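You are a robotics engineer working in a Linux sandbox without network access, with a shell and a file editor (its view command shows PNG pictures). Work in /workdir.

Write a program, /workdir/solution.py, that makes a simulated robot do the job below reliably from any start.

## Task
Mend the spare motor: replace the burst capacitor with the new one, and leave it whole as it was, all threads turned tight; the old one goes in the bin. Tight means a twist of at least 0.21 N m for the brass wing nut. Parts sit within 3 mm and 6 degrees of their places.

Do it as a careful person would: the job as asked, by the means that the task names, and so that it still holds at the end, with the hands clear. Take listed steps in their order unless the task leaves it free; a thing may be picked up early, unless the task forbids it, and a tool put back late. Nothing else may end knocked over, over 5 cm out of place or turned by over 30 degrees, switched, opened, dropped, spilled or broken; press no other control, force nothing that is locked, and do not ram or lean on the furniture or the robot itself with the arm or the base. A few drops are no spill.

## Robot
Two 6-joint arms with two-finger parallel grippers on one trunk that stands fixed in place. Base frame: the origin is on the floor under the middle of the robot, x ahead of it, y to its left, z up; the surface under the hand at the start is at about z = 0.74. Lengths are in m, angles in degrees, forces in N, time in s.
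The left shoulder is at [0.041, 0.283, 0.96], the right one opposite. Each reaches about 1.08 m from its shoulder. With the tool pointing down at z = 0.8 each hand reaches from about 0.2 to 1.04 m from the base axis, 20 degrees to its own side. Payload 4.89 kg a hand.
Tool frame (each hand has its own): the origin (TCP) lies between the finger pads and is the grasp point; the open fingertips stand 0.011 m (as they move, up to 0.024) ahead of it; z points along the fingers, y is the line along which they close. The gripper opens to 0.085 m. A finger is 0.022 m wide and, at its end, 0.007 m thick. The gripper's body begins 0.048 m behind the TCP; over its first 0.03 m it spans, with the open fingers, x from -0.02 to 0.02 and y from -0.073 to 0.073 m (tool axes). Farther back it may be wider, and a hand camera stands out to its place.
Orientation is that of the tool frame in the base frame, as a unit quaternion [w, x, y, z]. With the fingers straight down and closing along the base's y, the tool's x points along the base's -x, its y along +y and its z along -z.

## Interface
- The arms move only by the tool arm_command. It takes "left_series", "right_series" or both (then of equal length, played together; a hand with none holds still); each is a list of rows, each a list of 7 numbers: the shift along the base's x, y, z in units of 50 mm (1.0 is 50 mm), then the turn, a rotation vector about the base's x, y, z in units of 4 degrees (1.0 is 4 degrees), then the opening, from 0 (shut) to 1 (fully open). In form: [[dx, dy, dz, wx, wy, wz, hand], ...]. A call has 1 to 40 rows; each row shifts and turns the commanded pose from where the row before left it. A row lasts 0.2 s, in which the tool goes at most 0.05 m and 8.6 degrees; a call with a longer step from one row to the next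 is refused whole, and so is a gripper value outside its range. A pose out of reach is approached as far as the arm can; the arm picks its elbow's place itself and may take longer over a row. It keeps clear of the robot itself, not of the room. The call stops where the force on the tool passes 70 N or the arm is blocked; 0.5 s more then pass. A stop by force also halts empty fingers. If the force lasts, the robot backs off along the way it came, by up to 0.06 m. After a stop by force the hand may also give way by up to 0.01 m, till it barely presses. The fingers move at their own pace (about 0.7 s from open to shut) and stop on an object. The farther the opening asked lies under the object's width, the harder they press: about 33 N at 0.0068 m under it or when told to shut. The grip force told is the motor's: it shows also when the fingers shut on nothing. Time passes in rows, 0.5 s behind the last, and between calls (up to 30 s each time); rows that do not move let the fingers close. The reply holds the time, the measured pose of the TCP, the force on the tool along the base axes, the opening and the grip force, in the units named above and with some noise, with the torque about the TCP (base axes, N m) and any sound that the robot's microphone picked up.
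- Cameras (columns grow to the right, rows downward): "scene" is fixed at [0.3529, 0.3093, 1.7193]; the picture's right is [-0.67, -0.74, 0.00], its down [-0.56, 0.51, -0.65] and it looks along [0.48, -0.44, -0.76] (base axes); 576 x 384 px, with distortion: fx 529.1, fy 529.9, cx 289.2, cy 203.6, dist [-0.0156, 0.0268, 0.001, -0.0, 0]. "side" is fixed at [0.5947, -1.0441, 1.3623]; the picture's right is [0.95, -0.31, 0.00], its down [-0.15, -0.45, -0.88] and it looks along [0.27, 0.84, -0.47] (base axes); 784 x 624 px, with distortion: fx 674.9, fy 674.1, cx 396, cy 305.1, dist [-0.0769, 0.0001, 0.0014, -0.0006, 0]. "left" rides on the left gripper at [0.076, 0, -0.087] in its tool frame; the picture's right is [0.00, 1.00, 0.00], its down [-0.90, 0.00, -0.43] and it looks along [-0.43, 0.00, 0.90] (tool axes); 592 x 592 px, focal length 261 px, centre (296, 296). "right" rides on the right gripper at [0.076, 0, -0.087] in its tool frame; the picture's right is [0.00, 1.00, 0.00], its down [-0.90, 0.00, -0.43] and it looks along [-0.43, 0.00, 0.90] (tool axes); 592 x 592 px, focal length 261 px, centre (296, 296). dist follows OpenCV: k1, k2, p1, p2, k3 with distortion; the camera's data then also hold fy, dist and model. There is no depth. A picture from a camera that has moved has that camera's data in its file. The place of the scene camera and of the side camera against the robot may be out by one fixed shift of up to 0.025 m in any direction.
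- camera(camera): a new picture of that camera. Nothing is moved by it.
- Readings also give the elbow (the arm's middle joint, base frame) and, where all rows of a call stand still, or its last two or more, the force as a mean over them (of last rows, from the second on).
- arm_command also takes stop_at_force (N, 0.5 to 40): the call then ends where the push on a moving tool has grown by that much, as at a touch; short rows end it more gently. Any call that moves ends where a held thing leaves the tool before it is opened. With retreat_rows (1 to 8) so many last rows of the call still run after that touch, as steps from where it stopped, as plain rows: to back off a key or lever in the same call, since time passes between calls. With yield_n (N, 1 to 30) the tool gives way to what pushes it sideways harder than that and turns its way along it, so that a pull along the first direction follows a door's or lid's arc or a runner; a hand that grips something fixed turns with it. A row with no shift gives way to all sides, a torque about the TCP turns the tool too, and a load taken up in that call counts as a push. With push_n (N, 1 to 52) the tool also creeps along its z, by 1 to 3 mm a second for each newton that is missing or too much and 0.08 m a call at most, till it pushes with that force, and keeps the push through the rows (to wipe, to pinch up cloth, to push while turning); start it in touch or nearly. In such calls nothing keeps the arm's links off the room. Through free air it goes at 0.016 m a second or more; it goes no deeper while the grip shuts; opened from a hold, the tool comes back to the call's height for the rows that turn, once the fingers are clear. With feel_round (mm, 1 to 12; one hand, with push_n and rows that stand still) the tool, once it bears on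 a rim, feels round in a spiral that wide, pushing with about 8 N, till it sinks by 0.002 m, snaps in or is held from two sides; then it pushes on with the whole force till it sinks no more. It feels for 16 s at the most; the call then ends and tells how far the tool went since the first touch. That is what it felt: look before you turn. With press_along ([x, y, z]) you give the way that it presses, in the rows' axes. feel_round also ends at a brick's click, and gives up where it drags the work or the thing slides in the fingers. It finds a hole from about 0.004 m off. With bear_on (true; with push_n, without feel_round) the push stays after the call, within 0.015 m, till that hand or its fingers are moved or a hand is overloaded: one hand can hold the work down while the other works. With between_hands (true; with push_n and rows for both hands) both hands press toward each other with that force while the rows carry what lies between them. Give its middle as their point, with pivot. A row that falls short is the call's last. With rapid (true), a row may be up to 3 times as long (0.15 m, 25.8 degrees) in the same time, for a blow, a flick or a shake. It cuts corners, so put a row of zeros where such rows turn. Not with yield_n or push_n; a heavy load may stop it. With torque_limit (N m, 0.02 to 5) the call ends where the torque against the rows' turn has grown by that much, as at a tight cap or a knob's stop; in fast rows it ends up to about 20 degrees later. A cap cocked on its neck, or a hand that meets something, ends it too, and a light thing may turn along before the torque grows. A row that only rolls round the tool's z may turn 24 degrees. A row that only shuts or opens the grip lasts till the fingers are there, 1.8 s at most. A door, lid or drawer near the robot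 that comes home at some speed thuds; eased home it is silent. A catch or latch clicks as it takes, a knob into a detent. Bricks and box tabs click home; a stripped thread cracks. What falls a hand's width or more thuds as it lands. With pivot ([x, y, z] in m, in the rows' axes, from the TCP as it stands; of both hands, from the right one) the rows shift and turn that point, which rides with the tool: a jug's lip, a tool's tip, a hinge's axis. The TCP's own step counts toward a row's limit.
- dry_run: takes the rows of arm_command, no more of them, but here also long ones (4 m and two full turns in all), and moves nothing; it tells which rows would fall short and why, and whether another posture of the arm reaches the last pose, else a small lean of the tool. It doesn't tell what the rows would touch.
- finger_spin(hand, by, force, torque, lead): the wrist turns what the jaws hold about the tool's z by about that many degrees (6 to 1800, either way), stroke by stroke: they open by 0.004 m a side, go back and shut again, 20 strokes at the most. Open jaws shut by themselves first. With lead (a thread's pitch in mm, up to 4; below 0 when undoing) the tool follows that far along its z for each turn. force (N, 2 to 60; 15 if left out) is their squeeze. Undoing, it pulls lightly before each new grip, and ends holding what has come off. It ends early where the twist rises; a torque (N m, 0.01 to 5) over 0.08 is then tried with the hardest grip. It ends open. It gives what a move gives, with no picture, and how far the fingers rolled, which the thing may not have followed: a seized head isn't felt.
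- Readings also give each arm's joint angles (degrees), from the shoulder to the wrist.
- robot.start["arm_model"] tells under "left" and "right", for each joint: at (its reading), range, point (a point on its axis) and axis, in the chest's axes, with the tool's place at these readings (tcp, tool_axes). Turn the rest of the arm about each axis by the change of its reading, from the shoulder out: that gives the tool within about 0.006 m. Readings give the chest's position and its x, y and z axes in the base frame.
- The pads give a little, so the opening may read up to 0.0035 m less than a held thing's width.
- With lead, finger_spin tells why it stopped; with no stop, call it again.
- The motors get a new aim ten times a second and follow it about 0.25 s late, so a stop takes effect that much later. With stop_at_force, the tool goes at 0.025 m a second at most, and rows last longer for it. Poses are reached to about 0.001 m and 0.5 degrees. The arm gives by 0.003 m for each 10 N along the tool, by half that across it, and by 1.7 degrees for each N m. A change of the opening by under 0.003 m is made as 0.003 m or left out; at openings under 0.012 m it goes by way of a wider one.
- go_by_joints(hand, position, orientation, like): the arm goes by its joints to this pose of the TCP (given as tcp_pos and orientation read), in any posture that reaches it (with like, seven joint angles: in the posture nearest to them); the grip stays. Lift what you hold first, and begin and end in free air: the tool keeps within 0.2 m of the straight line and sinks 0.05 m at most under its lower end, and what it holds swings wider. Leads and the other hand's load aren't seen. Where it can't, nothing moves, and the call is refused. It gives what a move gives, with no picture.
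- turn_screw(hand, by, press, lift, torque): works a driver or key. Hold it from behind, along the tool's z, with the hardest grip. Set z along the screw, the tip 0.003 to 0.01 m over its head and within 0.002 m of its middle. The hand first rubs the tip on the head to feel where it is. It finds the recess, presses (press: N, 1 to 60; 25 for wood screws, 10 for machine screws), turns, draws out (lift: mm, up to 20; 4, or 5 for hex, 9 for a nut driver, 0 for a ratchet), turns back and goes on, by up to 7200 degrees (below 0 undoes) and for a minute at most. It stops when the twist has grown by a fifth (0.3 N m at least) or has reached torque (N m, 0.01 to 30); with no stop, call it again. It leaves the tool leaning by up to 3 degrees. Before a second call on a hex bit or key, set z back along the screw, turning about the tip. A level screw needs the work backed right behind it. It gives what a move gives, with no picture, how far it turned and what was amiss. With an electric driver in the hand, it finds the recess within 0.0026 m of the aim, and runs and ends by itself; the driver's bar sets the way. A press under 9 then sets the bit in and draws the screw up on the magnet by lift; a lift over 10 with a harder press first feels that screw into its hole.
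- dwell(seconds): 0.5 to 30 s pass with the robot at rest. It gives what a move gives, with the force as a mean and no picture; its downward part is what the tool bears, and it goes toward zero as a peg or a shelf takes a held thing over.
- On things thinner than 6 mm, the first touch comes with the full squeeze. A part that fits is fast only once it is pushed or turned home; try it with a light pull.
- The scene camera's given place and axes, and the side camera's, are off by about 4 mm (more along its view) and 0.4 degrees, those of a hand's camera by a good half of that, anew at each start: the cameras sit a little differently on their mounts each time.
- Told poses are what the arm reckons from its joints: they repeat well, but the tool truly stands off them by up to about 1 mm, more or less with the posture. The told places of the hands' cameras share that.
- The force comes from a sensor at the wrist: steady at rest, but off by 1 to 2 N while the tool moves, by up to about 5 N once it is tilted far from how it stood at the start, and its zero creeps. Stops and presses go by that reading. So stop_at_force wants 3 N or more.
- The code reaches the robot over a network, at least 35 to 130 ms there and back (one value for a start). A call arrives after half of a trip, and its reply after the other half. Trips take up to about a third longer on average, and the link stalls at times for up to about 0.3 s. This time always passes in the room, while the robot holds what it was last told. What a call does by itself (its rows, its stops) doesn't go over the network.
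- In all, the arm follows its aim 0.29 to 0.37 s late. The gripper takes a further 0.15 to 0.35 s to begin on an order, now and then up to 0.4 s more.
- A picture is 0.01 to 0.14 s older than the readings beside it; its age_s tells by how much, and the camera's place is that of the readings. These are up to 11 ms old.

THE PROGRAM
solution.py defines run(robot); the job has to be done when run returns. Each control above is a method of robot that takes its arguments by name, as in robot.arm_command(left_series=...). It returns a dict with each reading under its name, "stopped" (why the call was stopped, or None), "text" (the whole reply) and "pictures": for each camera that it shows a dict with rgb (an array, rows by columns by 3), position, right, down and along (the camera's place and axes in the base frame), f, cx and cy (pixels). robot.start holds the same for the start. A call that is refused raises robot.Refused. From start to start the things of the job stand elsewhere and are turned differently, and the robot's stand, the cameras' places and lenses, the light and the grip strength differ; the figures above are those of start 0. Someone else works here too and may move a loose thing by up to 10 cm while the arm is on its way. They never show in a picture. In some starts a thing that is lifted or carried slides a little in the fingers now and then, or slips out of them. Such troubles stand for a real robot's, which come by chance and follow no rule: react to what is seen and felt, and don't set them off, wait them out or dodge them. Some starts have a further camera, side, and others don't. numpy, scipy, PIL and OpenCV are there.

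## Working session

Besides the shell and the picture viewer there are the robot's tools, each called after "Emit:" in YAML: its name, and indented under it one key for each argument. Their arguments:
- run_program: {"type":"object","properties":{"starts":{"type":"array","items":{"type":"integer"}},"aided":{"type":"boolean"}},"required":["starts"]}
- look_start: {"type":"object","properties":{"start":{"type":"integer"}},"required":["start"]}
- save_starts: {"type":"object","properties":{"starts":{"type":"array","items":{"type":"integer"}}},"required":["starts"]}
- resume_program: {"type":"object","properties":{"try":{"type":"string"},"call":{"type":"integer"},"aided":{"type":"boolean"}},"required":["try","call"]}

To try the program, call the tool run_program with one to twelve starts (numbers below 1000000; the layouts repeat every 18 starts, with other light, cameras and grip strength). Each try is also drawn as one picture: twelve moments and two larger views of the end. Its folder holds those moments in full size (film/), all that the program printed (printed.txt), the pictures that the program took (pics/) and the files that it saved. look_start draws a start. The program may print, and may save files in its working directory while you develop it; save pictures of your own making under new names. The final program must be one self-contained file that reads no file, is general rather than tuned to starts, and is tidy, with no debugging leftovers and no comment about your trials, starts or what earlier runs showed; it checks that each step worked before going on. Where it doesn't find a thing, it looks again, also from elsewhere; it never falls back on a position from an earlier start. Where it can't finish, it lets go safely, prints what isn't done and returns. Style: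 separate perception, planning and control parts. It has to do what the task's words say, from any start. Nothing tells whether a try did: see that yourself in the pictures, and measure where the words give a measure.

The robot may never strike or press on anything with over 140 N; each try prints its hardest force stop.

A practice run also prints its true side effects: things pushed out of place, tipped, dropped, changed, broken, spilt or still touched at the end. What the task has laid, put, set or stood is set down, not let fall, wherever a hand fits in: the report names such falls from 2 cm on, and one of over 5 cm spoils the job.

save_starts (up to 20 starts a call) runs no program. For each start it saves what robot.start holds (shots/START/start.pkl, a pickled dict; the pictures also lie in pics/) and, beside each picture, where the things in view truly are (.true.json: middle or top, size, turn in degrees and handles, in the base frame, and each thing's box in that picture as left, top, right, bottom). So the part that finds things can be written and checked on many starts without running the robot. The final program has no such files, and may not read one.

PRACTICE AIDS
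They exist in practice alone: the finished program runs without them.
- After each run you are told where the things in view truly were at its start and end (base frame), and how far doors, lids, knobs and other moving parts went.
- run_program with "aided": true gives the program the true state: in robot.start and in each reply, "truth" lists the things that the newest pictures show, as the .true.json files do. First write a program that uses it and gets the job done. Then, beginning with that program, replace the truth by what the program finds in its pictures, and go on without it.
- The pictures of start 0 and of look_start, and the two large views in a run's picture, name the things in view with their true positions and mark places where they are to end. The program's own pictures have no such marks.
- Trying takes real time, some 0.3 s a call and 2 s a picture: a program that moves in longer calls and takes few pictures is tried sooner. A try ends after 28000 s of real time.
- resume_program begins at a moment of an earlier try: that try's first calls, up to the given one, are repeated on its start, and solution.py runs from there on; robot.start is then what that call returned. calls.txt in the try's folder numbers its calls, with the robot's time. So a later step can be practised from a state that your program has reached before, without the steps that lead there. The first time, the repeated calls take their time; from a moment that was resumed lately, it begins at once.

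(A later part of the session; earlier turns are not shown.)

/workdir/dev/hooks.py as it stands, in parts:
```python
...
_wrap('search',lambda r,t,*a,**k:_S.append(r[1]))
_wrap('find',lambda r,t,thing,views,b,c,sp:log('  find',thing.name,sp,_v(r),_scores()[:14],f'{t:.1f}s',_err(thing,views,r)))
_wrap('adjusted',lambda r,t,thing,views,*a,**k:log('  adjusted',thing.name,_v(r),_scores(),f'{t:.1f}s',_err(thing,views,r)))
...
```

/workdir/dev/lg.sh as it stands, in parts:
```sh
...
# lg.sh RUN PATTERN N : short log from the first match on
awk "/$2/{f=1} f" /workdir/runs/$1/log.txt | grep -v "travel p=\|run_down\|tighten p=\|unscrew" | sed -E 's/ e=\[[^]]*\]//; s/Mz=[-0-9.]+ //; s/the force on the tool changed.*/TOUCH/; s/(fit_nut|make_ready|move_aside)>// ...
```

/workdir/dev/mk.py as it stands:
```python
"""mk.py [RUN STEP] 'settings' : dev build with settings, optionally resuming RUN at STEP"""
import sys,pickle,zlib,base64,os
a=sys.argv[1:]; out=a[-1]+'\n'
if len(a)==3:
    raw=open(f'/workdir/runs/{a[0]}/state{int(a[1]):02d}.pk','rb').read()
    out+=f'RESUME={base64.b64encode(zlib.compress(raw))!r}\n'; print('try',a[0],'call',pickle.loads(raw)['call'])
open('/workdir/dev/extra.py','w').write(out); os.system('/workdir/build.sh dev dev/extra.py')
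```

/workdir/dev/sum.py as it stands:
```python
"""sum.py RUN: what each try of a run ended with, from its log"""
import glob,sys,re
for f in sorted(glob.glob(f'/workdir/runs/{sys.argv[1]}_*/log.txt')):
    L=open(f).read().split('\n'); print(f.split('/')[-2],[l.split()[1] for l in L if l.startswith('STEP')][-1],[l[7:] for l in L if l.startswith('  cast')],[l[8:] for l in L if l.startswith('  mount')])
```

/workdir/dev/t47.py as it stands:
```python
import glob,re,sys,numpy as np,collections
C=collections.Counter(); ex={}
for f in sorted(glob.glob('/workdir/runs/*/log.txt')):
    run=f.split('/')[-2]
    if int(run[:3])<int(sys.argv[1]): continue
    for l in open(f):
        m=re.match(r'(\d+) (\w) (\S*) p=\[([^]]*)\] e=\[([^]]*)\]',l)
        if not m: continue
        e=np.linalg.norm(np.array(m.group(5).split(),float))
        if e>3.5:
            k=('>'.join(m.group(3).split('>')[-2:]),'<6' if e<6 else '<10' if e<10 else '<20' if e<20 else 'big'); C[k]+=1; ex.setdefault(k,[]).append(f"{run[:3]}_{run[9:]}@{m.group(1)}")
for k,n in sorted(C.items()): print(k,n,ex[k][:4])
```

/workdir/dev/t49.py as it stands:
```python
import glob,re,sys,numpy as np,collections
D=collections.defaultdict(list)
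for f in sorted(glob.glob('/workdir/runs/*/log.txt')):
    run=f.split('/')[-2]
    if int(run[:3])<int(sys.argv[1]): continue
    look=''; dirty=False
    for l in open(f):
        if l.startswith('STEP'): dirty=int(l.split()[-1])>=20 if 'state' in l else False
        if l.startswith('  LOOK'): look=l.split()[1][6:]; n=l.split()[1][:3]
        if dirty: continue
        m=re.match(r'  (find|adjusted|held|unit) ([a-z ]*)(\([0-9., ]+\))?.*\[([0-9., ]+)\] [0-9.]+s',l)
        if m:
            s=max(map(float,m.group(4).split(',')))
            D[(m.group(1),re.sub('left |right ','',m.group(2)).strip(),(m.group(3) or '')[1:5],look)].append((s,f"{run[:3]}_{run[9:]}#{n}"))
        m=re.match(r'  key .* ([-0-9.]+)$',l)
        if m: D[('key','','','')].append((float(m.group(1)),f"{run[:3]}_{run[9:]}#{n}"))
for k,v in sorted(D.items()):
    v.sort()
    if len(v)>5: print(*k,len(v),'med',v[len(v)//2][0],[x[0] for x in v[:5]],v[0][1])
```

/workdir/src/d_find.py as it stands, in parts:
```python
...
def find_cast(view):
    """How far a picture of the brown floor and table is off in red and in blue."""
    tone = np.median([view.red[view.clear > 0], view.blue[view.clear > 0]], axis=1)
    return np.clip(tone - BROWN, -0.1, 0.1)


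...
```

```bash
cd /workdir; python dev/sum.py 056 | cut -c1-170; for s in 258 261 262 264; do grep -B9 "TROUBLE.*not where" runs/056_start$s/log.txt | grep "LOOK\|adjusted" | cut -c1-150; done; python dev/t49.py 56 | cut -c1-130; python dev/t47.py 56; grep -c TIGHT runs/056*/log.txt | tr '\n' ' ' | sed 's#runs/056_start##g; s#/log.txt##g'
```

```text
056_start245 14 ['[-0.035  0.044]', '[-0.065  0.045]'] ['[ 76.    0.2 -87.9]', '[ 75.7   0.3 -89.4]']
056_start247 14 ['[-0.004 -0.004]', '[ 0.038 -0.025]'] ['[ 76.6  -0.3 -90.7]', '[ 76.4   1.  -88.7]']
056_start248 14 ['[-0.085  0.1  ]', '[-0.001  0.042]'] ['[ 73.6  -3.6 -82.1]', '[ 73.6  -0.4 -85.6]']
056_start256 14 ['[-0.033  0.036]', '[-0.048  0.031]'] ['[ 74.8   1.1 -85.3]', '[ 72.8  -1.5 -82.7]']
056_start257 14 ['[-0.043  0.045]', '[-0.021  0.015]'] ['[ 76.5  -1.3 -87. ]', '[ 74.    0.8 -80.7]']
056_start258 14 ['[-0.032  0.032]', '[ 0.012 -0.007]'] ['[ 73.7  -0.4 -87.1]', '[ 75.9   0.  -85.4]']
056_start259 14 ['[-0.053  0.061]', '[-0.006 -0.017]'] ['[ 74.    1.6 -87.1]', '[ 73.5  -0.5 -88.1]']
056_start260 14 ['[-0.008 -0.02 ]', '[ 0.034 -0.042]'] ['[ 73.5   1.  -87.9]', '[ 75.2  -0.7 -87.5]']
056_start261 14 ['[-0.019  0.013]', '[-0.024 -0.011]'] ['[ 80.6  -1.1 -89.1]', '[ 76.5  -1.5 -85.8]']
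056_start262 14 ['[-0.024  0.009]', '[ 0.062 -0.065]'] ['[ 74.4   0.5 -83.7]', '[ 77.4  -0.4 -94.9]']
056_start263 14 ['[-0.04   0.077]', '[-0.015  0.061]'] ['[ 74.8  -1.8 -88.6]', '[ 77.6  -0.8 -92.5]']
056_start264 14 ['[-0.009 -0.017]', '[-0.006 -0.055]'] ['[ 76.7  -2.2 -86.2]', '[ 74.9  -2.4 -85.4]']
  LOOK 060_r_fit_nut-examine right wing nut [([0.633, 0.058, 0.749], 1.0, 0), ([0.752, -0.278, 0.749], 180.0, 0)]
  LOOK 061_r_fit_nut-examine right wing nut [([0.633, 0.058, 0.749], 1.0, 0), ([0.752, -0.278, 0.749], 180.0, 0)]
  LOOK 062_r_fit_nut-grip right wing nut [([0.633, 0.058, 0.749], 1.0, 0), ([0.8, -0.26, 0.749], 175.0, 0)]
  adjusted right wing nut None [0.0] 0.1s 
  LOOK 060_r_fit_nut-examine right wing nut [([0.633, 0.059, 0.749], 1.0, 0), ([0.633, -0.158, 0.749], 1.0, 0)]
  LOOK 061_r_fit_nut-examine right wing nut [([0.633, 0.059, 0.749], 1.0, 0), ([0.633, -0.158, 0.749], 1.0, 0)]
  LOOK 062_r_fit_nut-grip right wing nut [([0.633, 0.059, 0.749], 1.0, 0), ([0.646, -0.231, 0.749], 1.0, 0)]
  adjusted right wing nut None [0.0] 0.1s 
  LOOK 066_l_fit_nut-examine left wing nut [([0.683, 0.108, 0.749], 0.0, 0), ([0.805, -0.056, 0.9], -91.0, 0)]
  LOOK 067_l_fit_nut-examine left wing nut [([0.683, 0.108, 0.749], 0.0, 0), ([0.805, -0.056, 0.9], -91.0, 0)]
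  LOOK 068_l_fit_nut-grip left wing nut [([0.68, 0.042, 0.749], -1.0, 0), ([0.805, -0.056, 0.9], -91.0, 0)]
  adjusted left wing nut None [0.0] 0.1s 
  LOOK 066_r_fit_nut-examine left wing nut [([0.734, -0.042, 0.749], -180.0, 0), ([0.855, -0.206, 0.9], 78.0, 0)]
  LOOK 067_r_fit_nut-examine left wing nut [([0.734, -0.042, 0.749], -180.0, 0), ([0.855, -0.206, 0.9], 78.0, 0)]
  LOOK 068_r_fit_nut-grip left wing nut [([0.713, -0.118, 0.749], -172.0, 0), ([0.855, -0.206, 0.9], 78.0, 0)]
  adjusted left wing nut None [0.0] 0.1s 
adjusted hood  find_motor 12 med 0.67 [0.62, 0.64, 0.64, 0.64, 0.64] 056_263#007
adjusted hood  fit_hood-grip 12 med 0.77 [0.73, 0.74, 0.74, 0.75, 0.76] 056_259#057
adjusted hood  remove_hood-grip 12 med 0.78 [0.7, 0.71, 0.73, 0.76, 0.76] 056_264#026
adjusted new capacitor  seat_new-find_key 12 med 0.51 [0.44, 0.44, 0.46, 0.47, 0.48] 056_259#041
adjusted new capacitor  seat_new-grip 12 med 0.69 [0.55, 0.58, 0.6, 0.61, 0.64] 056_264#041
adjusted terminal  plug-grip 24 med 0.76 [0.62, 0.67, 0.68, 0.69, 0.7] 056_248#051
adjusted wing nut  fit_nut-grip 25 med 0.69 [0.0, 0.0, 0.0, 0.0, 0.54] 056_258#062
adjusted wing nut  go_round-grip 23 med 0.67 [0.49, 0.55, 0.59, 0.63, 0.63] 056_261#084
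adjusted wing nut  remove_nut-grip 24 med 0.72 [0.61, 0.62, 0.63, 0.64, 0.65] 056_264#022
find bin 0.01 scrap_old-examine 12 med 0.66 [0.47, 0.61, 0.62, 0.62, 0.65] 056_256#031
find bin 0.01 survey-examine 12 med 0.66 [0.45, 0.59, 0.6, 0.61, 0.62] 056_256#013
find bin 0.12 scrap_old-bring 12 med 0.64 [0.48, 0.57, 0.57, 0.6, 0.61] 056_256#032
find bin 0.3, survey-overview 12 med 0.37 [0.28, 0.29, 0.29, 0.29, 0.3] 056_257#011
find burst capacitor 0.01 scrap_old-examine 12 med 0.56 [0.4, 0.42, 0.42, 0.49, 0.55] 056_248#035
find hood 0.01 fit_hood-examine 24 med 0.76 [0.57, 0.6, 0.66, 0.67, 0.67] 056_263#059
find hood 0.01 remove_hood-examine 12 med 0.73 [0.5, 0.59, 0.69, 0.7, 0.7] 056_245#025
find new capacitor 0.01 seat_new-examine 23 med 0.64 [0.51, 0.52, 0.52, 0.53, 0.53] 056_247#037
find new capacitor 0.01 survey-examine 12 med 0.57 [0.52, 0.52, 0.53, 0.55, 0.56] 056_247#015
find new capacitor 0.3, survey-examine 12 med 0.27 [0.17, 0.24, 0.25, 0.25, 0.27] 056_245#013
find terminal 0.01 plug-examine 24 med 0.56 [0.47, 0.51, 0.52, 0.52, 0.52] 056_257#046
find wing nut 0.01 fit_nut-examine 44 med 0.69 [0.55, 0.59, 0.6, 0.61, 0.61] 056_257#065
find wing nut 0.01 go_round-examine 46 med 0.68 [0.58, 0.59, 0.59, 0.6, 0.6] 056_257#076
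find wing nut 0.01 remove_nut-examine 24 med 0.67 [0.56, 0.6, 0.6, 0.61, 0.63] 056_257#017
held burst capacitor  scrap_old-bring 24 med 0.63 [0.55, 0.57, 0.58, 0.59, 0.59] 056_258#033
held hood  fit_hood-bring 12 med 0.78 [0.7, 0.7, 0.72, 0.74, 0.76] 056_256#057
held hood  remove_hood-bring 12 med 0.81 [0.71, 0.72, 0.77, 0.79, 0.8] 056_259#028
held new capacitor  seat_new-bring 11 med 0.7 [0.61, 0.65, 0.66, 0.66, 0.7] 056_264#042
held terminal  plug-bring 24 med 0.67 [0.47, 0.47, 0.48, 0.5, 0.53] 056_248#052
held terminal  unplug-bring 24 med 0.87 [0.68, 0.71, 0.72, 0.73, 0.76] 056_248#029
held wing nut  fit_nut-bring 20 med 0.7 [0.58, 0.65, 0.66, 0.67, 0.67] 056_261#074
held wing nut  remove_nut-bring 23 med 0.61 [0.48, 0.54, 0.54, 0.57, 0.57] 056_262#019
key    12 med 2.68 [1.43, 1.54, 2.46, 2.46, 2.47] 056_262#040
unit   find_motor 12 med 0.58 [0.49, 0.56, 0.57, 0.58, 0.58] 056_245#004
('let_go>back_off', '<10') 2 ['056_261@778', '056_262@795']
('let_go>back_off', '<20') 22 ['056_245@823', '056_245@876', '056_247@738', '056_247@791']
('let_go>back_off', '<6') 2 ['056_260@643', '056_261@666']
('run_down>comes_free', '<6') 2 ['056_258@1151', '056_260@893']
('run_down>regrip_nut', '<6') 2 ['056_245@1223', '056_257@1142']
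('unscrew>comes_free', '<6') 16 ['056_245@366', '056_245@387', '056_247@196', '056_247@391']
245:0 247:0 248:0 256:0 257:0 258:0 259:0 260:0 261:0 262:0 263:0 264:0 
```

```bash
cd /workdir && sed -i 's/return np.clip(tone - BROWN, -0.1, 0.1)/return np.clip(tone - BROWN, -0.15, 0.15)/' src/d_find.py && sed -i 's/_v(r),_scores()\[:14\]/_v(r),sorted(_scores())[::-1][:4]/' dev/hooks.py && python dev/mk.py 'SEED=5; LAST=8; DROPS={7:2,8:2}'
```

```text
2268 solution.py
```

Emit:
run_program:
  starts: [265,266,267,268,269,270,271,272,273,274]
  aided: true

```text
start 265: the program ran to its end; ended at 879 s after 330 calls; force stops 0; side effects: none; picture: runs/057_start265/film.png
truly, at the start (base frame, m): new capacitor middle [0.691, -0.275, 0.789], turned -169.0 degrees; green terminal hood middle [0.755, -0.05, 0.881], turned -90.0 degrees; brass wing nut middle [0.755, 0.006, 0.9], turned -90.0 degrees; brass wing nut middle [0.755, -0.106, 0.9], turned -90.0 degrees; burst capacitor middle [0.753, -0.05, 0.813], turned -90.0 degrees; scrap tray top [0.797, 0.296, 0.744], turned -99.0 degrees; bin middle [0.797, 0.296, 0.765], turned -99.0 degrees; green motor lead middle [0.81, -0.105, 0.829]
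truly, at the end (base frame, m): new capacitor middle [0.64, -0.022, 0.763], turned -88.0 degrees; green terminal hood middle [0.8, -0.338, 0.773], turned -90.0 degrees; black push-on terminal middle [0.766, 0.081, 0.774], turned -104.0 degrees; green push-on terminal middle [0.765, -0.181, 0.774], turned -76.0 degrees; brass wing nut middle [0.633, 0.057, 0.749], turned 0.0 degrees; brass wing nut middle [0.633, -0.156, 0.749], turned -180.0 degrees; burst capacitor middle [0.766, 0.264, 0.793], turned -90.0 degrees; scrap tray top [0.797, 0.296, 0.744], turned -99.0 degrees
  drop burst capacitor [ 13. 314.  67.]
  trouble: the burst capacitor slipped out of the fingers 563
  drop new capacitor [ -64. -228.   20.]
  trouble: the new capacitor slipped out of the fingers 649
  trouble: the new capacitor is not where it was 680
  trouble: the new capacitor is not where it was 707
  trouble: the new capacitor is not where it was 742
  trouble: the new capacitor is not where it was 772
  trouble: the new capacitor is not where it was 803
  trouble: the new capacitor is not where it was 836
  trouble: the new capacitor is not where it was 868
Stopped because the new capacitor is not where it was. Not done: seat the new capacitor.

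start 266: the program ran to its end; ended at 773 s after 299 calls; force stops 0; side effects: none; picture: runs/057_start266/film.png
truly, at the start (base frame, m): new capacitor middle [0.816, -0.417, 0.789], turned 102.0 degrees; green terminal hood middle [0.805, -0.1, 0.881], turned -90.0 degrees; brass wing nut middle [0.805, -0.044, 0.9], turned -90.0 degrees; brass wing nut middle [0.805, -0.156, 0.9], turned -90.0 degrees; burst capacitor middle [0.803, -0.1, 0.813], turned -90.0 degrees; scrap tray top [0.913, 0.185, 0.744], turned -116.0 degrees
truly, at the end (base frame, m): new capacitor middle [0.802, -0.1, 0.813], turned -90.0 degrees; green terminal hood middle [0.695, -0.364, 0.773], turned -90.0 degrees; black push-on terminal middle [0.816, 0.031, 0.774], turned -105.0 degrees; green push-on terminal middle [0.815, -0.232, 0.774], turned -76.0 degrees; brass wing nut middle [0.682, 0.008, 0.749], turned 179.0 degrees; brass wing nut middle [0.682, -0.207, 0.749], turned 180.0 degrees; burst capacitor middle [0.862, 0.161, 0.793], turned -90.0 degrees; scrap tray top [0.913, 0.185, 0.744], turned -116.0 degrees
  drop burst capacitor [ 59. 261.  61.]
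  trouble: the burst capacitor slipped out of the fingers 565
  drop new capacitor [-99. -54.  42.]
  trouble: the new capacitor slipped out of the fingers 656
  drop new capacitor [-100.  -24.   43.]
  trouble: the new capacitor slipped out of the fingers 702

start 267: the program ran to its end; ended at 1333 s after 465 calls; force stops 0; side effects: none; picture: runs/057_start267/film.png
truly, at the start (base frame, m): new capacitor middle [0.86, -0.283, 0.789], turned 135.0 degrees; green terminal hood middle [0.855, -0.05, 0.881], turned -90.0 degrees; brass wing nut middle [0.855, 0.006, 0.9], turned -90.0 degrees; brass wing nut middle [0.855, -0.106, 0.9], turned -90.0 degrees; burst capacitor middle [0.853, -0.05, 0.813], turned -90.0 degrees; scrap tray top [0.873, 0.293, 0.744], turned -67.0 degrees
truly, at the end (base frame, m): new capacitor middle [0.733, -0.074, 0.763], turned -88.0 degrees; green terminal hood middle [0.745, -0.315, 0.773], turned -90.0 degrees; black push-on terminal middle [0.869, 0.08, 0.774], turned -103.0 degrees; green push-on terminal middle [0.865, -0.181, 0.774], turned -75.0 degrees; brass wing nut middle [0.733, 0.057, 0.749], turned 0.0 degrees; brass wing nut middle [0.733, -0.158, 0.749], turned -180.0 degrees; burst capacitor middle [0.874, 0.293, 0.793], turned -169.0 degrees; scrap tray top [0.873, 0.293, 0.744], turned -67.0 degrees
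  drop burst capacitor [-65. 235.  67.]
  trouble: the burst capacitor slipped out of the fingers 578
  drop burst capacitor [-21. 244.  67.]
  trouble: the burst capacitor slipped out of the fingers 775
  drop new capacitor [ -82. -198.   61.]
  trouble: the new capacitor slipped out of the fingers 1105
  trouble: the new capacitor is not where it was 1135
  trouble: the new capacitor is not where it was 1165
  trouble: the new capacitor is not where it was 1197
  trouble: the new capacitor is not where it was 1229
  trouble: the new capacitor is not where it was 1260
  trouble: the new capacitor is not where it was 1291
  trouble: the new capacitor is not where it was 1321
Stopped because the new capacitor is not where it was. Not done: seat the new capacitor.

start 268: the program ran to its end; ended at 1120 s after 434 calls; force stops 0; side effects: none; picture: runs/057_start268/film.png
truly, at the start (base frame, m): new capacitor middle [0.691, -0.168, 0.789], turned 101.0 degrees; green terminal hood middle [0.805, 0.0, 0.881], turned -90.0 degrees; brass wing nut middle [0.805, 0.056, 0.9], turned -90.0 degrees; brass wing nut middle [0.805, -0.056, 0.9], turned -90.0 degrees; burst capacitor middle [0.803, 0.0, 0.813], turned -90.0 degrees; scrap tray top [0.932, 0.327, 0.744], turned -105.0 degrees
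truly, at the end (base frame, m): new capacitor middle [0.803, 0.0, 0.813], turned -90.0 degrees; green terminal hood middle [0.803, -0.289, 0.773], turned -90.0 degrees; black push-on terminal middle [0.816, 0.131, 0.774], turned -104.0 degrees; green push-on terminal middle [0.816, -0.13, 0.774], turned -76.0 degrees; brass wing nut middle [0.684, 0.107, 0.749], turned 1.0 degrees; brass wing nut middle [0.684, -0.053, 0.746], turned 25.0 degrees; burst capacitor middle [0.932, 0.326, 0.793], turned -89.0 degrees; scrap tray top [0.932, 0.327, 0.744], turned -105.0 degrees
  drop burst capacitor [-100.  165.   43.]
  trouble: the burst capacitor slipped out of the fingers 585
  drop burst capacitor [-40. 213.  43.]
  trouble: the burst capacitor slipped out of the fingers 656
  drop new capacitor [-103.  -30.   43.]
  trouble: the new capacitor slipped out of the fingers 797
  trouble: the new capacitor is not where it was 836
  drop new capacitor [-102.   29.   44.]
  trouble: the new capacitor slipped out of the fingers 1026

start 269: the program ran to its end; ended at 1169 s after 445 calls; force stops 0; side effects: none; picture: runs/057_start269/film.png
truly, at the start (base frame, m): new capacitor middle [0.855, -0.218, 0.789], turned -103.0 degrees; green terminal hood middle [0.855, 0.05, 0.881], turned -90.0 degrees; brass wing nut middle [0.855, 0.106, 0.9], turned -90.0 degrees; brass wing nut middle [0.855, -0.006, 0.9], turned -90.0 degrees; burst capacitor middle [0.853, 0.05, 0.813], turned -90.0 degrees; scrap tray top [0.868, 0.364, 0.744], turned -96.0 degrees
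truly, at the end (base frame, m): new capacitor middle [0.853, 0.05, 0.813], turned -90.0 degrees; green terminal hood middle [0.754, -0.31, 0.773], turned -90.0 degrees; black push-on terminal middle [0.867, 0.18, 0.774], turned -104.0 degrees; green push-on terminal middle [0.864, -0.082, 0.774], turned -76.0 degrees; brass wing nut middle [0.734, 0.158, 0.749], turned 0.0 degrees; brass wing nut middle [0.731, -0.058, 0.749], turned 179.0 degrees; burst capacitor middle [0.896, 0.353, 0.767], turned -23.0 degrees; scrap tray top [0.868, 0.364, 0.744], turned -96.0 degrees
  drop burst capacitor [-92. 198.  61.]
  trouble: the burst capacitor slipped out of the fingers 586
  drop burst capacitor [-33. 264.  66.]
  trouble: the burst capacitor slipped out of the fingers 649
  drop new capacitor [ -34. -239.   43.]
  trouble: the new capacitor slipped out of the fingers 738
  trouble: the right hand was stopped in row 5 (right hand): the force on the tool changed by as much as was asked; the c 861
  trouble: the right hand was stopped in row 6 (right hand): the force on the tool changed by as much as was asked; the c 893
  trouble: the right hand was stopped in row 6 (right hand): the force on the tool changed by as much as was asked; the c 924
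  trouble: the right hand was stopped in row 7 (right hand): the force on the tool changed by as much as was asked; the c 955
  trouble: the right hand was stopped in row 7 (right hand): the force on the tool changed by as much as was asked; the c 984
  drop new capacitor [-122.    1.   43.]
  trouble: the new capacitor slipped out of the fingers 1099

start 270: the program ran to its end; ended at 2265 s after 589 calls; force stops 0; side effects: start nut on the floor; picture: runs/057_start270/film.png
truly, at the start (base frame, m): new capacitor middle [0.775, -0.314, 0.789], turned -133.0 degrees; green terminal hood middle [0.855, -0.1, 0.881], turned -90.0 degrees; brass wing nut middle [0.855, -0.044, 0.9], turned -90.0 degrees; brass wing nut middle [0.855, -0.156, 0.9], turned -90.0 degrees; burst capacitor middle [0.853, -0.1, 0.813], turned -90.0 degrees; scrap tray top [0.88, 0.193, 0.744], turned -54.0 degrees
truly, at the end (base frame, m): new capacitor middle [0.696, -0.38, 0.761], turned 56.0 degrees; green terminal hood middle [0.889, -0.388, 0.773], turned -90.0 degrees; black push-on terminal middle [0.834, 0.032, 0.774], turned -112.0 degrees; brass wing nut middle [0.733, 0.008, 0.749], turned 180.0 degrees; brass wing nut middle [0.717, 0.256, 0.005], turned 71.0 degrees; burst capacitor middle [0.93, 0.184, 0.792], turned 163.0 degrees; scrap tray top [0.882, 0.193, 0.744], turned -53.0 degrees
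  drop burst capacitor [-100.  143.   43.]
  trouble: the burst capacitor slipped out of the fingers 544
  drop burst capacitor [  4. 253.  67.]
  trouble: the burst capacitor slipped out of the fingers 732
  drop new capacitor [-100. -166.   44.]
  trouble: the new capacitor slipped out of the fingers 856
  drop new capacitor [-100.  -71.   43.]
  trouble: the new capacitor slipped out of the fingers 899
  trouble: the hood is not to be seen 1118
  trouble: the hood is not to be seen 1359
  trouble: the hood is not to be seen 1574
  trouble: the hood is not to be seen 1791
  trouble: the hood is not to be seen 2007
  trouble: the hood is not to be seen 2224
Stopped because the hood is not to be seen. Not done: seat the new capacitor.

start 271: the program ran to its end; ended at 2517 s after 640 calls; force stops 0; side effects: start new on the floor; picture: runs/057_start271/film.png
truly, at the start (base frame, m): new capacitor middle [0.736, -0.424, 0.789], turned 159.0 degrees; green terminal hood middle [0.855, -0.1, 0.881], turned -90.0 degrees; brass wing nut middle [0.855, -0.044, 0.9], turned -90.0 degrees; brass wing nut middle [0.855, -0.156, 0.9], turned -90.0 degrees; burst capacitor middle [0.853, -0.1, 0.813], turned -90.0 degrees; scrap tray top [0.835, 0.188, 0.744], turned -117.0 degrees; bin middle [0.835, 0.188, 0.765], turned -117.0 degrees
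truly, at the end (base frame, m): new capacitor middle [0.504, -0.154, 0.021], turned -178.0 degrees; green terminal hood middle [0.853, -0.389, 0.773], turned -90.0 degrees; black push-on terminal middle [0.837, 0.032, 0.774], turned -110.0 degrees; brass wing nut middle [0.732, 0.008, 0.749], turned 179.0 degrees; brass wing nut middle [0.733, -0.208, 0.749], turned -180.0 degrees; burst capacitor middle [0.836, 0.188, 0.793], turned -88.0 degrees
  drop burst capacitor [-99. 176.  61.]
  trouble: the burst capacitor slipped out of the fingers 565
  trouble: the burst capacitor slipped out of the fingers 757
  drop new capacitor [-115. -196.   43.]
  trouble: the new capacitor slipped out of the fingers 966
  trouble: the hood is not to be seen 1187
  trouble: the hood is not to be seen 1400
  trouble: the hood is not to be seen 1613
  trouble: the hood is not to be seen 1829
  trouble: the hood is not to be seen 2045
  trouble: the hood is not to be seen 2260
  trouble: the hood is not to be seen 2477
Stopped because the hood is not to be seen. Not done: seat the new capacitor.

start 272: the program ran to its end; ended at 1071 s after 410 calls; force stops 0; side effects: none; picture: runs/057_start272/film.png
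truly, at the start (base frame, m): new capacitor middle [0.748, -0.175, 0.789], turned -61.0 degrees; green terminal hood middle [0.755, 0.0, 0.881], turned -90.0 degrees; brass wing nut middle [0.755, 0.056, 0.9], turned -90.0 degrees; brass wing nut middle [0.755, -0.056, 0.9], turned -90.0 degrees; burst capacitor middle [0.753, 0.0, 0.813], turned -90.0 degrees; scrap tray top [0.809, 0.324, 0.744], turned -87.0 degrees; green motor lead middle [0.81, -0.055, 0.829]; black motor lead middle [0.81, 0.054, 0.829]
truly, at the end (base frame, m): new capacitor middle [0.753, 0.0, 0.813], turned -90.0 degrees; green terminal hood middle [0.644, 0.267, 0.773], turned -89.0 degrees; black push-on terminal middle [0.767, 0.131, 0.774], turned -104.0 degrees; green push-on terminal middle [0.738, -0.131, 0.774], turned -68.0 degrees; brass wing nut middle [0.629, 0.105, 0.749], turned -178.0 degrees; brass wing nut middle [0.632, -0.107, 0.749], turned -180.0 degrees; burst capacitor middle [0.808, 0.327, 0.793], turned -90.0 degrees; scrap tray top [0.809, 0.324, 0.744], turned -87.0 degrees
  drop burst capacitor [-100.  119.   49.]
  trouble: the burst capacitor slipped out of the fingers 561
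  drop burst capacitor [ -7. 211.  67.]
  trouble: the burst capacitor slipped out of the fingers 758
  drop new capacitor [-101. -175.   43.]
  trouble: the new capacitor slipped out of the fingers 901
  drop new capacitor [-90.  -1.  67.]
  trouble: the new capacitor slipped out of the fingers 943

start 273: the program ran to its end; ended at 1323 s after 469 calls; force stops 0; side effects: none; picture: runs/057_start273/film.png
truly, at the start (base frame, m): new capacitor middle [0.647, -0.218, 0.789], turned 30.0 degrees; green terminal hood middle [0.755, -0.15, 0.881], turned -90.0 degrees; brass wing nut middle [0.755, -0.094, 0.9], turned -90.0 degrees; brass wing nut middle [0.755, -0.206, 0.9], turned -90.0 degrees; burst capacitor middle [0.753, -0.15, 0.813], turned -90.0 degrees; scrap tray top [0.689, 0.131, 0.744], turned -62.0 degrees; green motor lead middle [0.81, -0.205, 0.829]
truly, at the end (base frame, m): new capacitor middle [0.611, -0.197, 0.761], turned -79.0 degrees; green terminal hood middle [0.753, -0.438, 0.773], turned -91.0 degrees; black push-on terminal middle [0.765, -0.019, 0.774], turned -105.0 degrees; green push-on terminal middle [0.766, -0.28, 0.774], turned -76.0 degrees; brass wing nut middle [0.632, -0.078, 0.749], turned -180.0 degrees; brass wing nut middle [0.621, -0.387, 0.749], turned 54.0 degrees; burst capacitor middle [0.687, 0.133, 0.793], turned -90.0 degrees; scrap tray top [0.689, 0.131, 0.744], turned -62.0 degrees
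  drop burst capacitor [-66.  -0.  67.]
  trouble: the burst capacitor slipped out of the fingers 560
  drop burst capacitor [ -94. -181.   42.]
  trouble: the burst capacitor slipped out of the fingers 747
  trouble: the capacitor that was found is the new one 800
  trouble: the capacitor that was found is the new one 843
  drop new capacitor [-41. -23.  66.]
  trouble: the new capacitor slipped out of the fingers 1094
  trouble: the new capacitor is not where it was 1125
  trouble: the new capacitor is not where it was 1160
  trouble: the new capacitor is not where it was 1190
  trouble: the new capacitor is not where it was 1220
  trouble: the new capacitor is not where it was 1249
  trouble: the new capacitor is not where it was 1280
  trouble: the new capacitor is not where it was 1311
Stopped because the new capacitor is not where it was. Not done: seat the new capacitor.

start 274: the program ran to its end; ended at 1787 s after 489 calls; force stops 0; side effects: start new on the floor; picture: runs/057_start274/film.png
truly, at the start (base frame, m): new capacitor middle [0.8, -0.256, 0.789], turned -29.0 degrees; green terminal hood middle [0.755, -0.05, 0.881], turned -90.0 degrees; brass wing nut middle [0.755, 0.006, 0.9], turned -90.0 degrees; brass wing nut middle [0.755, -0.106, 0.9], turned -90.0 degrees; burst capacitor middle [0.753, -0.05, 0.813], turned -90.0 degrees; scrap tray top [0.838, 0.278, 0.744], turned -89.0 degrees; green motor lead middle [0.81, -0.105, 0.829]; bin middle [0.838, 0.278, 0.765], turned -89.0 degrees
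truly, at the end (base frame, m): new capacitor middle [0.679, 0.062, 0.024], turned -95.0 degrees; green terminal hood middle [0.644, 0.214, 0.773], turned -90.0 degrees; black push-on terminal middle [0.766, 0.081, 0.774], turned -104.0 degrees; brass wing nut middle [0.632, 0.059, 0.749], turned -17.0 degrees; brass wing nut middle [0.647, -0.177, 0.746], turned -121.0 degrees; burst capacitor middle [0.838, 0.277, 0.793], turned -91.0 degrees; scrap tray top [0.839, 0.279, 0.744], turned -89.0 degrees
  drop burst capacitor [-99.  44.  43.]
  trouble: the burst capacitor slipped out of the fingers 576
  drop burst capacitor [-43. 133.  43.]
  trouble: the burst capacitor slipped out of the fingers 666
  drop new capacitor [-100.  -94.   43.]
  trouble: the new capacitor slipped out of the fingers 830
  trouble: the new capacitor does not show clearly 1025
  trouble: the new capacitor does not show clearly 1246
  trouble: the new capacitor does not show clearly 1331
  trouble: the new capacitor does not show clearly 1650
  trouble: the new capacitor is not where it was 1717
  trouble: the new capacitor is not where it was 1746
  trouble: the new capacitor is not where it was 1775
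Stopped because the new capacitor is not where it was. Not done: seat the new capacitor.
```

```bash
cd /workdir && for s in 265 267 273; do echo == $s; grep -m1 -B16 -A1 "TROUBLE the new capacitor is not where" runs/057_start$s/log.txt | grep -v "views_of" | sed -E 's/ e=\[[^]]*\]//; s/Mz=[-0-9.]+ //' | cut -c1-190 | tail -9; done
```

```text
== 265
  LOOK 042_r_seat_new-examine new capacitor [([0.64, -0.022, 0.763], -88.0, 90)]
  LOOK 043_r_seat_new-examine new capacitor [([0.64, -0.022, 0.763], -88.0, 90)]
  find new capacitor (0.015, 0.015) [745.4 -63.4 756.5] y-129.7 t6 [0.39, 0.35, 0.34, 0.33] 6.2s ERR [105.3 -36.6  42.3] -131.7
  LOOK 044_r_seat_new-find_key new capacitor [([0.64, -0.022, 0.763], -88.0, 90)]
  LOOK 045_r_seat_new-find_key new capacitor [([0.64, -0.022, 0.763], -88.0, 90)]
  LOOK 046_r_seat_new-find_key new capacitor [([0.64, -0.022, 0.763], -88.0, 90)]
  adjusted new capacitor None [0.11] 0.2s 
  TROUBLE the new capacitor is not where it was
683 r recover>back_off p=[753.6 -76.8 956.1] yaw=110.0 lean=[-0.1  0.1] F=[0.3, -0.2, 0.0] w=85.2   
== 267
  LOOK 084_r_seat_new-examine new capacitor [([0.733, -0.074, 0.763], -88.0, 90)]
  LOOK 085_r_seat_new-examine new capacitor [([0.733, -0.074, 0.763], -88.0, 90)]
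  find new capacitor (0.015, 0.015) [866.9 -45.9 764. ] y-0.6 t17 [0.37, 0.36, 0.36, 0.35] 6.0s ERR [119.2  21.3  47.8] -2.6
  LOOK 086_r_seat_new-find_key new capacitor [([0.733, -0.074, 0.763], -88.0, 90)]
  LOOK 087_r_seat_new-find_key new capacitor [([0.733, -0.074, 0.763], -88.0, 90)]
  LOOK 088_r_seat_new-find_key new capacitor [([0.733, -0.074, 0.763], -88.0, 90)]
  adjusted new capacitor None [0.18] 0.1s 
  TROUBLE the new capacitor is not where it was
1138 r recover>back_off p=[859.5 -70.3 961.3] yaw=109.8 lean=[0.  0.3] F=[0.5, 1.7, 1.1] w=85.3   
== 273
  LOOK 087_r_seat_new-examine new capacitor [([0.611, -0.197, 0.761], -79.0, 90)]
  LOOK 088_r_seat_new-examine new capacitor [([0.611, -0.197, 0.761], -79.0, 90)]
  find new capacitor (0.015, 0.015) [ 743.8 -147.3  775.6] y-136.4 t19 [0.35, 0.31, 0.3, 0.22] 6.1s ERR [125.5  34.6  61. ] -147.4
  LOOK 089_r_seat_new-find_key new capacitor [([0.611, -0.197, 0.761], -79.0, 90)]
  LOOK 090_r_seat_new-find_key new capacitor [([0.611, -0.197, 0.761], -79.0, 90)]
  LOOK 091_r_seat_new-find_key new capacitor [([0.611, -0.197, 0.761], -79.0, 90)]
  adjusted new capacitor None [0.1] 0.2s 
  TROUBLE the new capacitor is not where it was
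1128 r recover>back_off p=[ 745.8 -179.9  972.5] yaw=110.2 lean=[ 0.1 -0.1] F=[-0.5, 0.1, -0.3] w=84.8   
```

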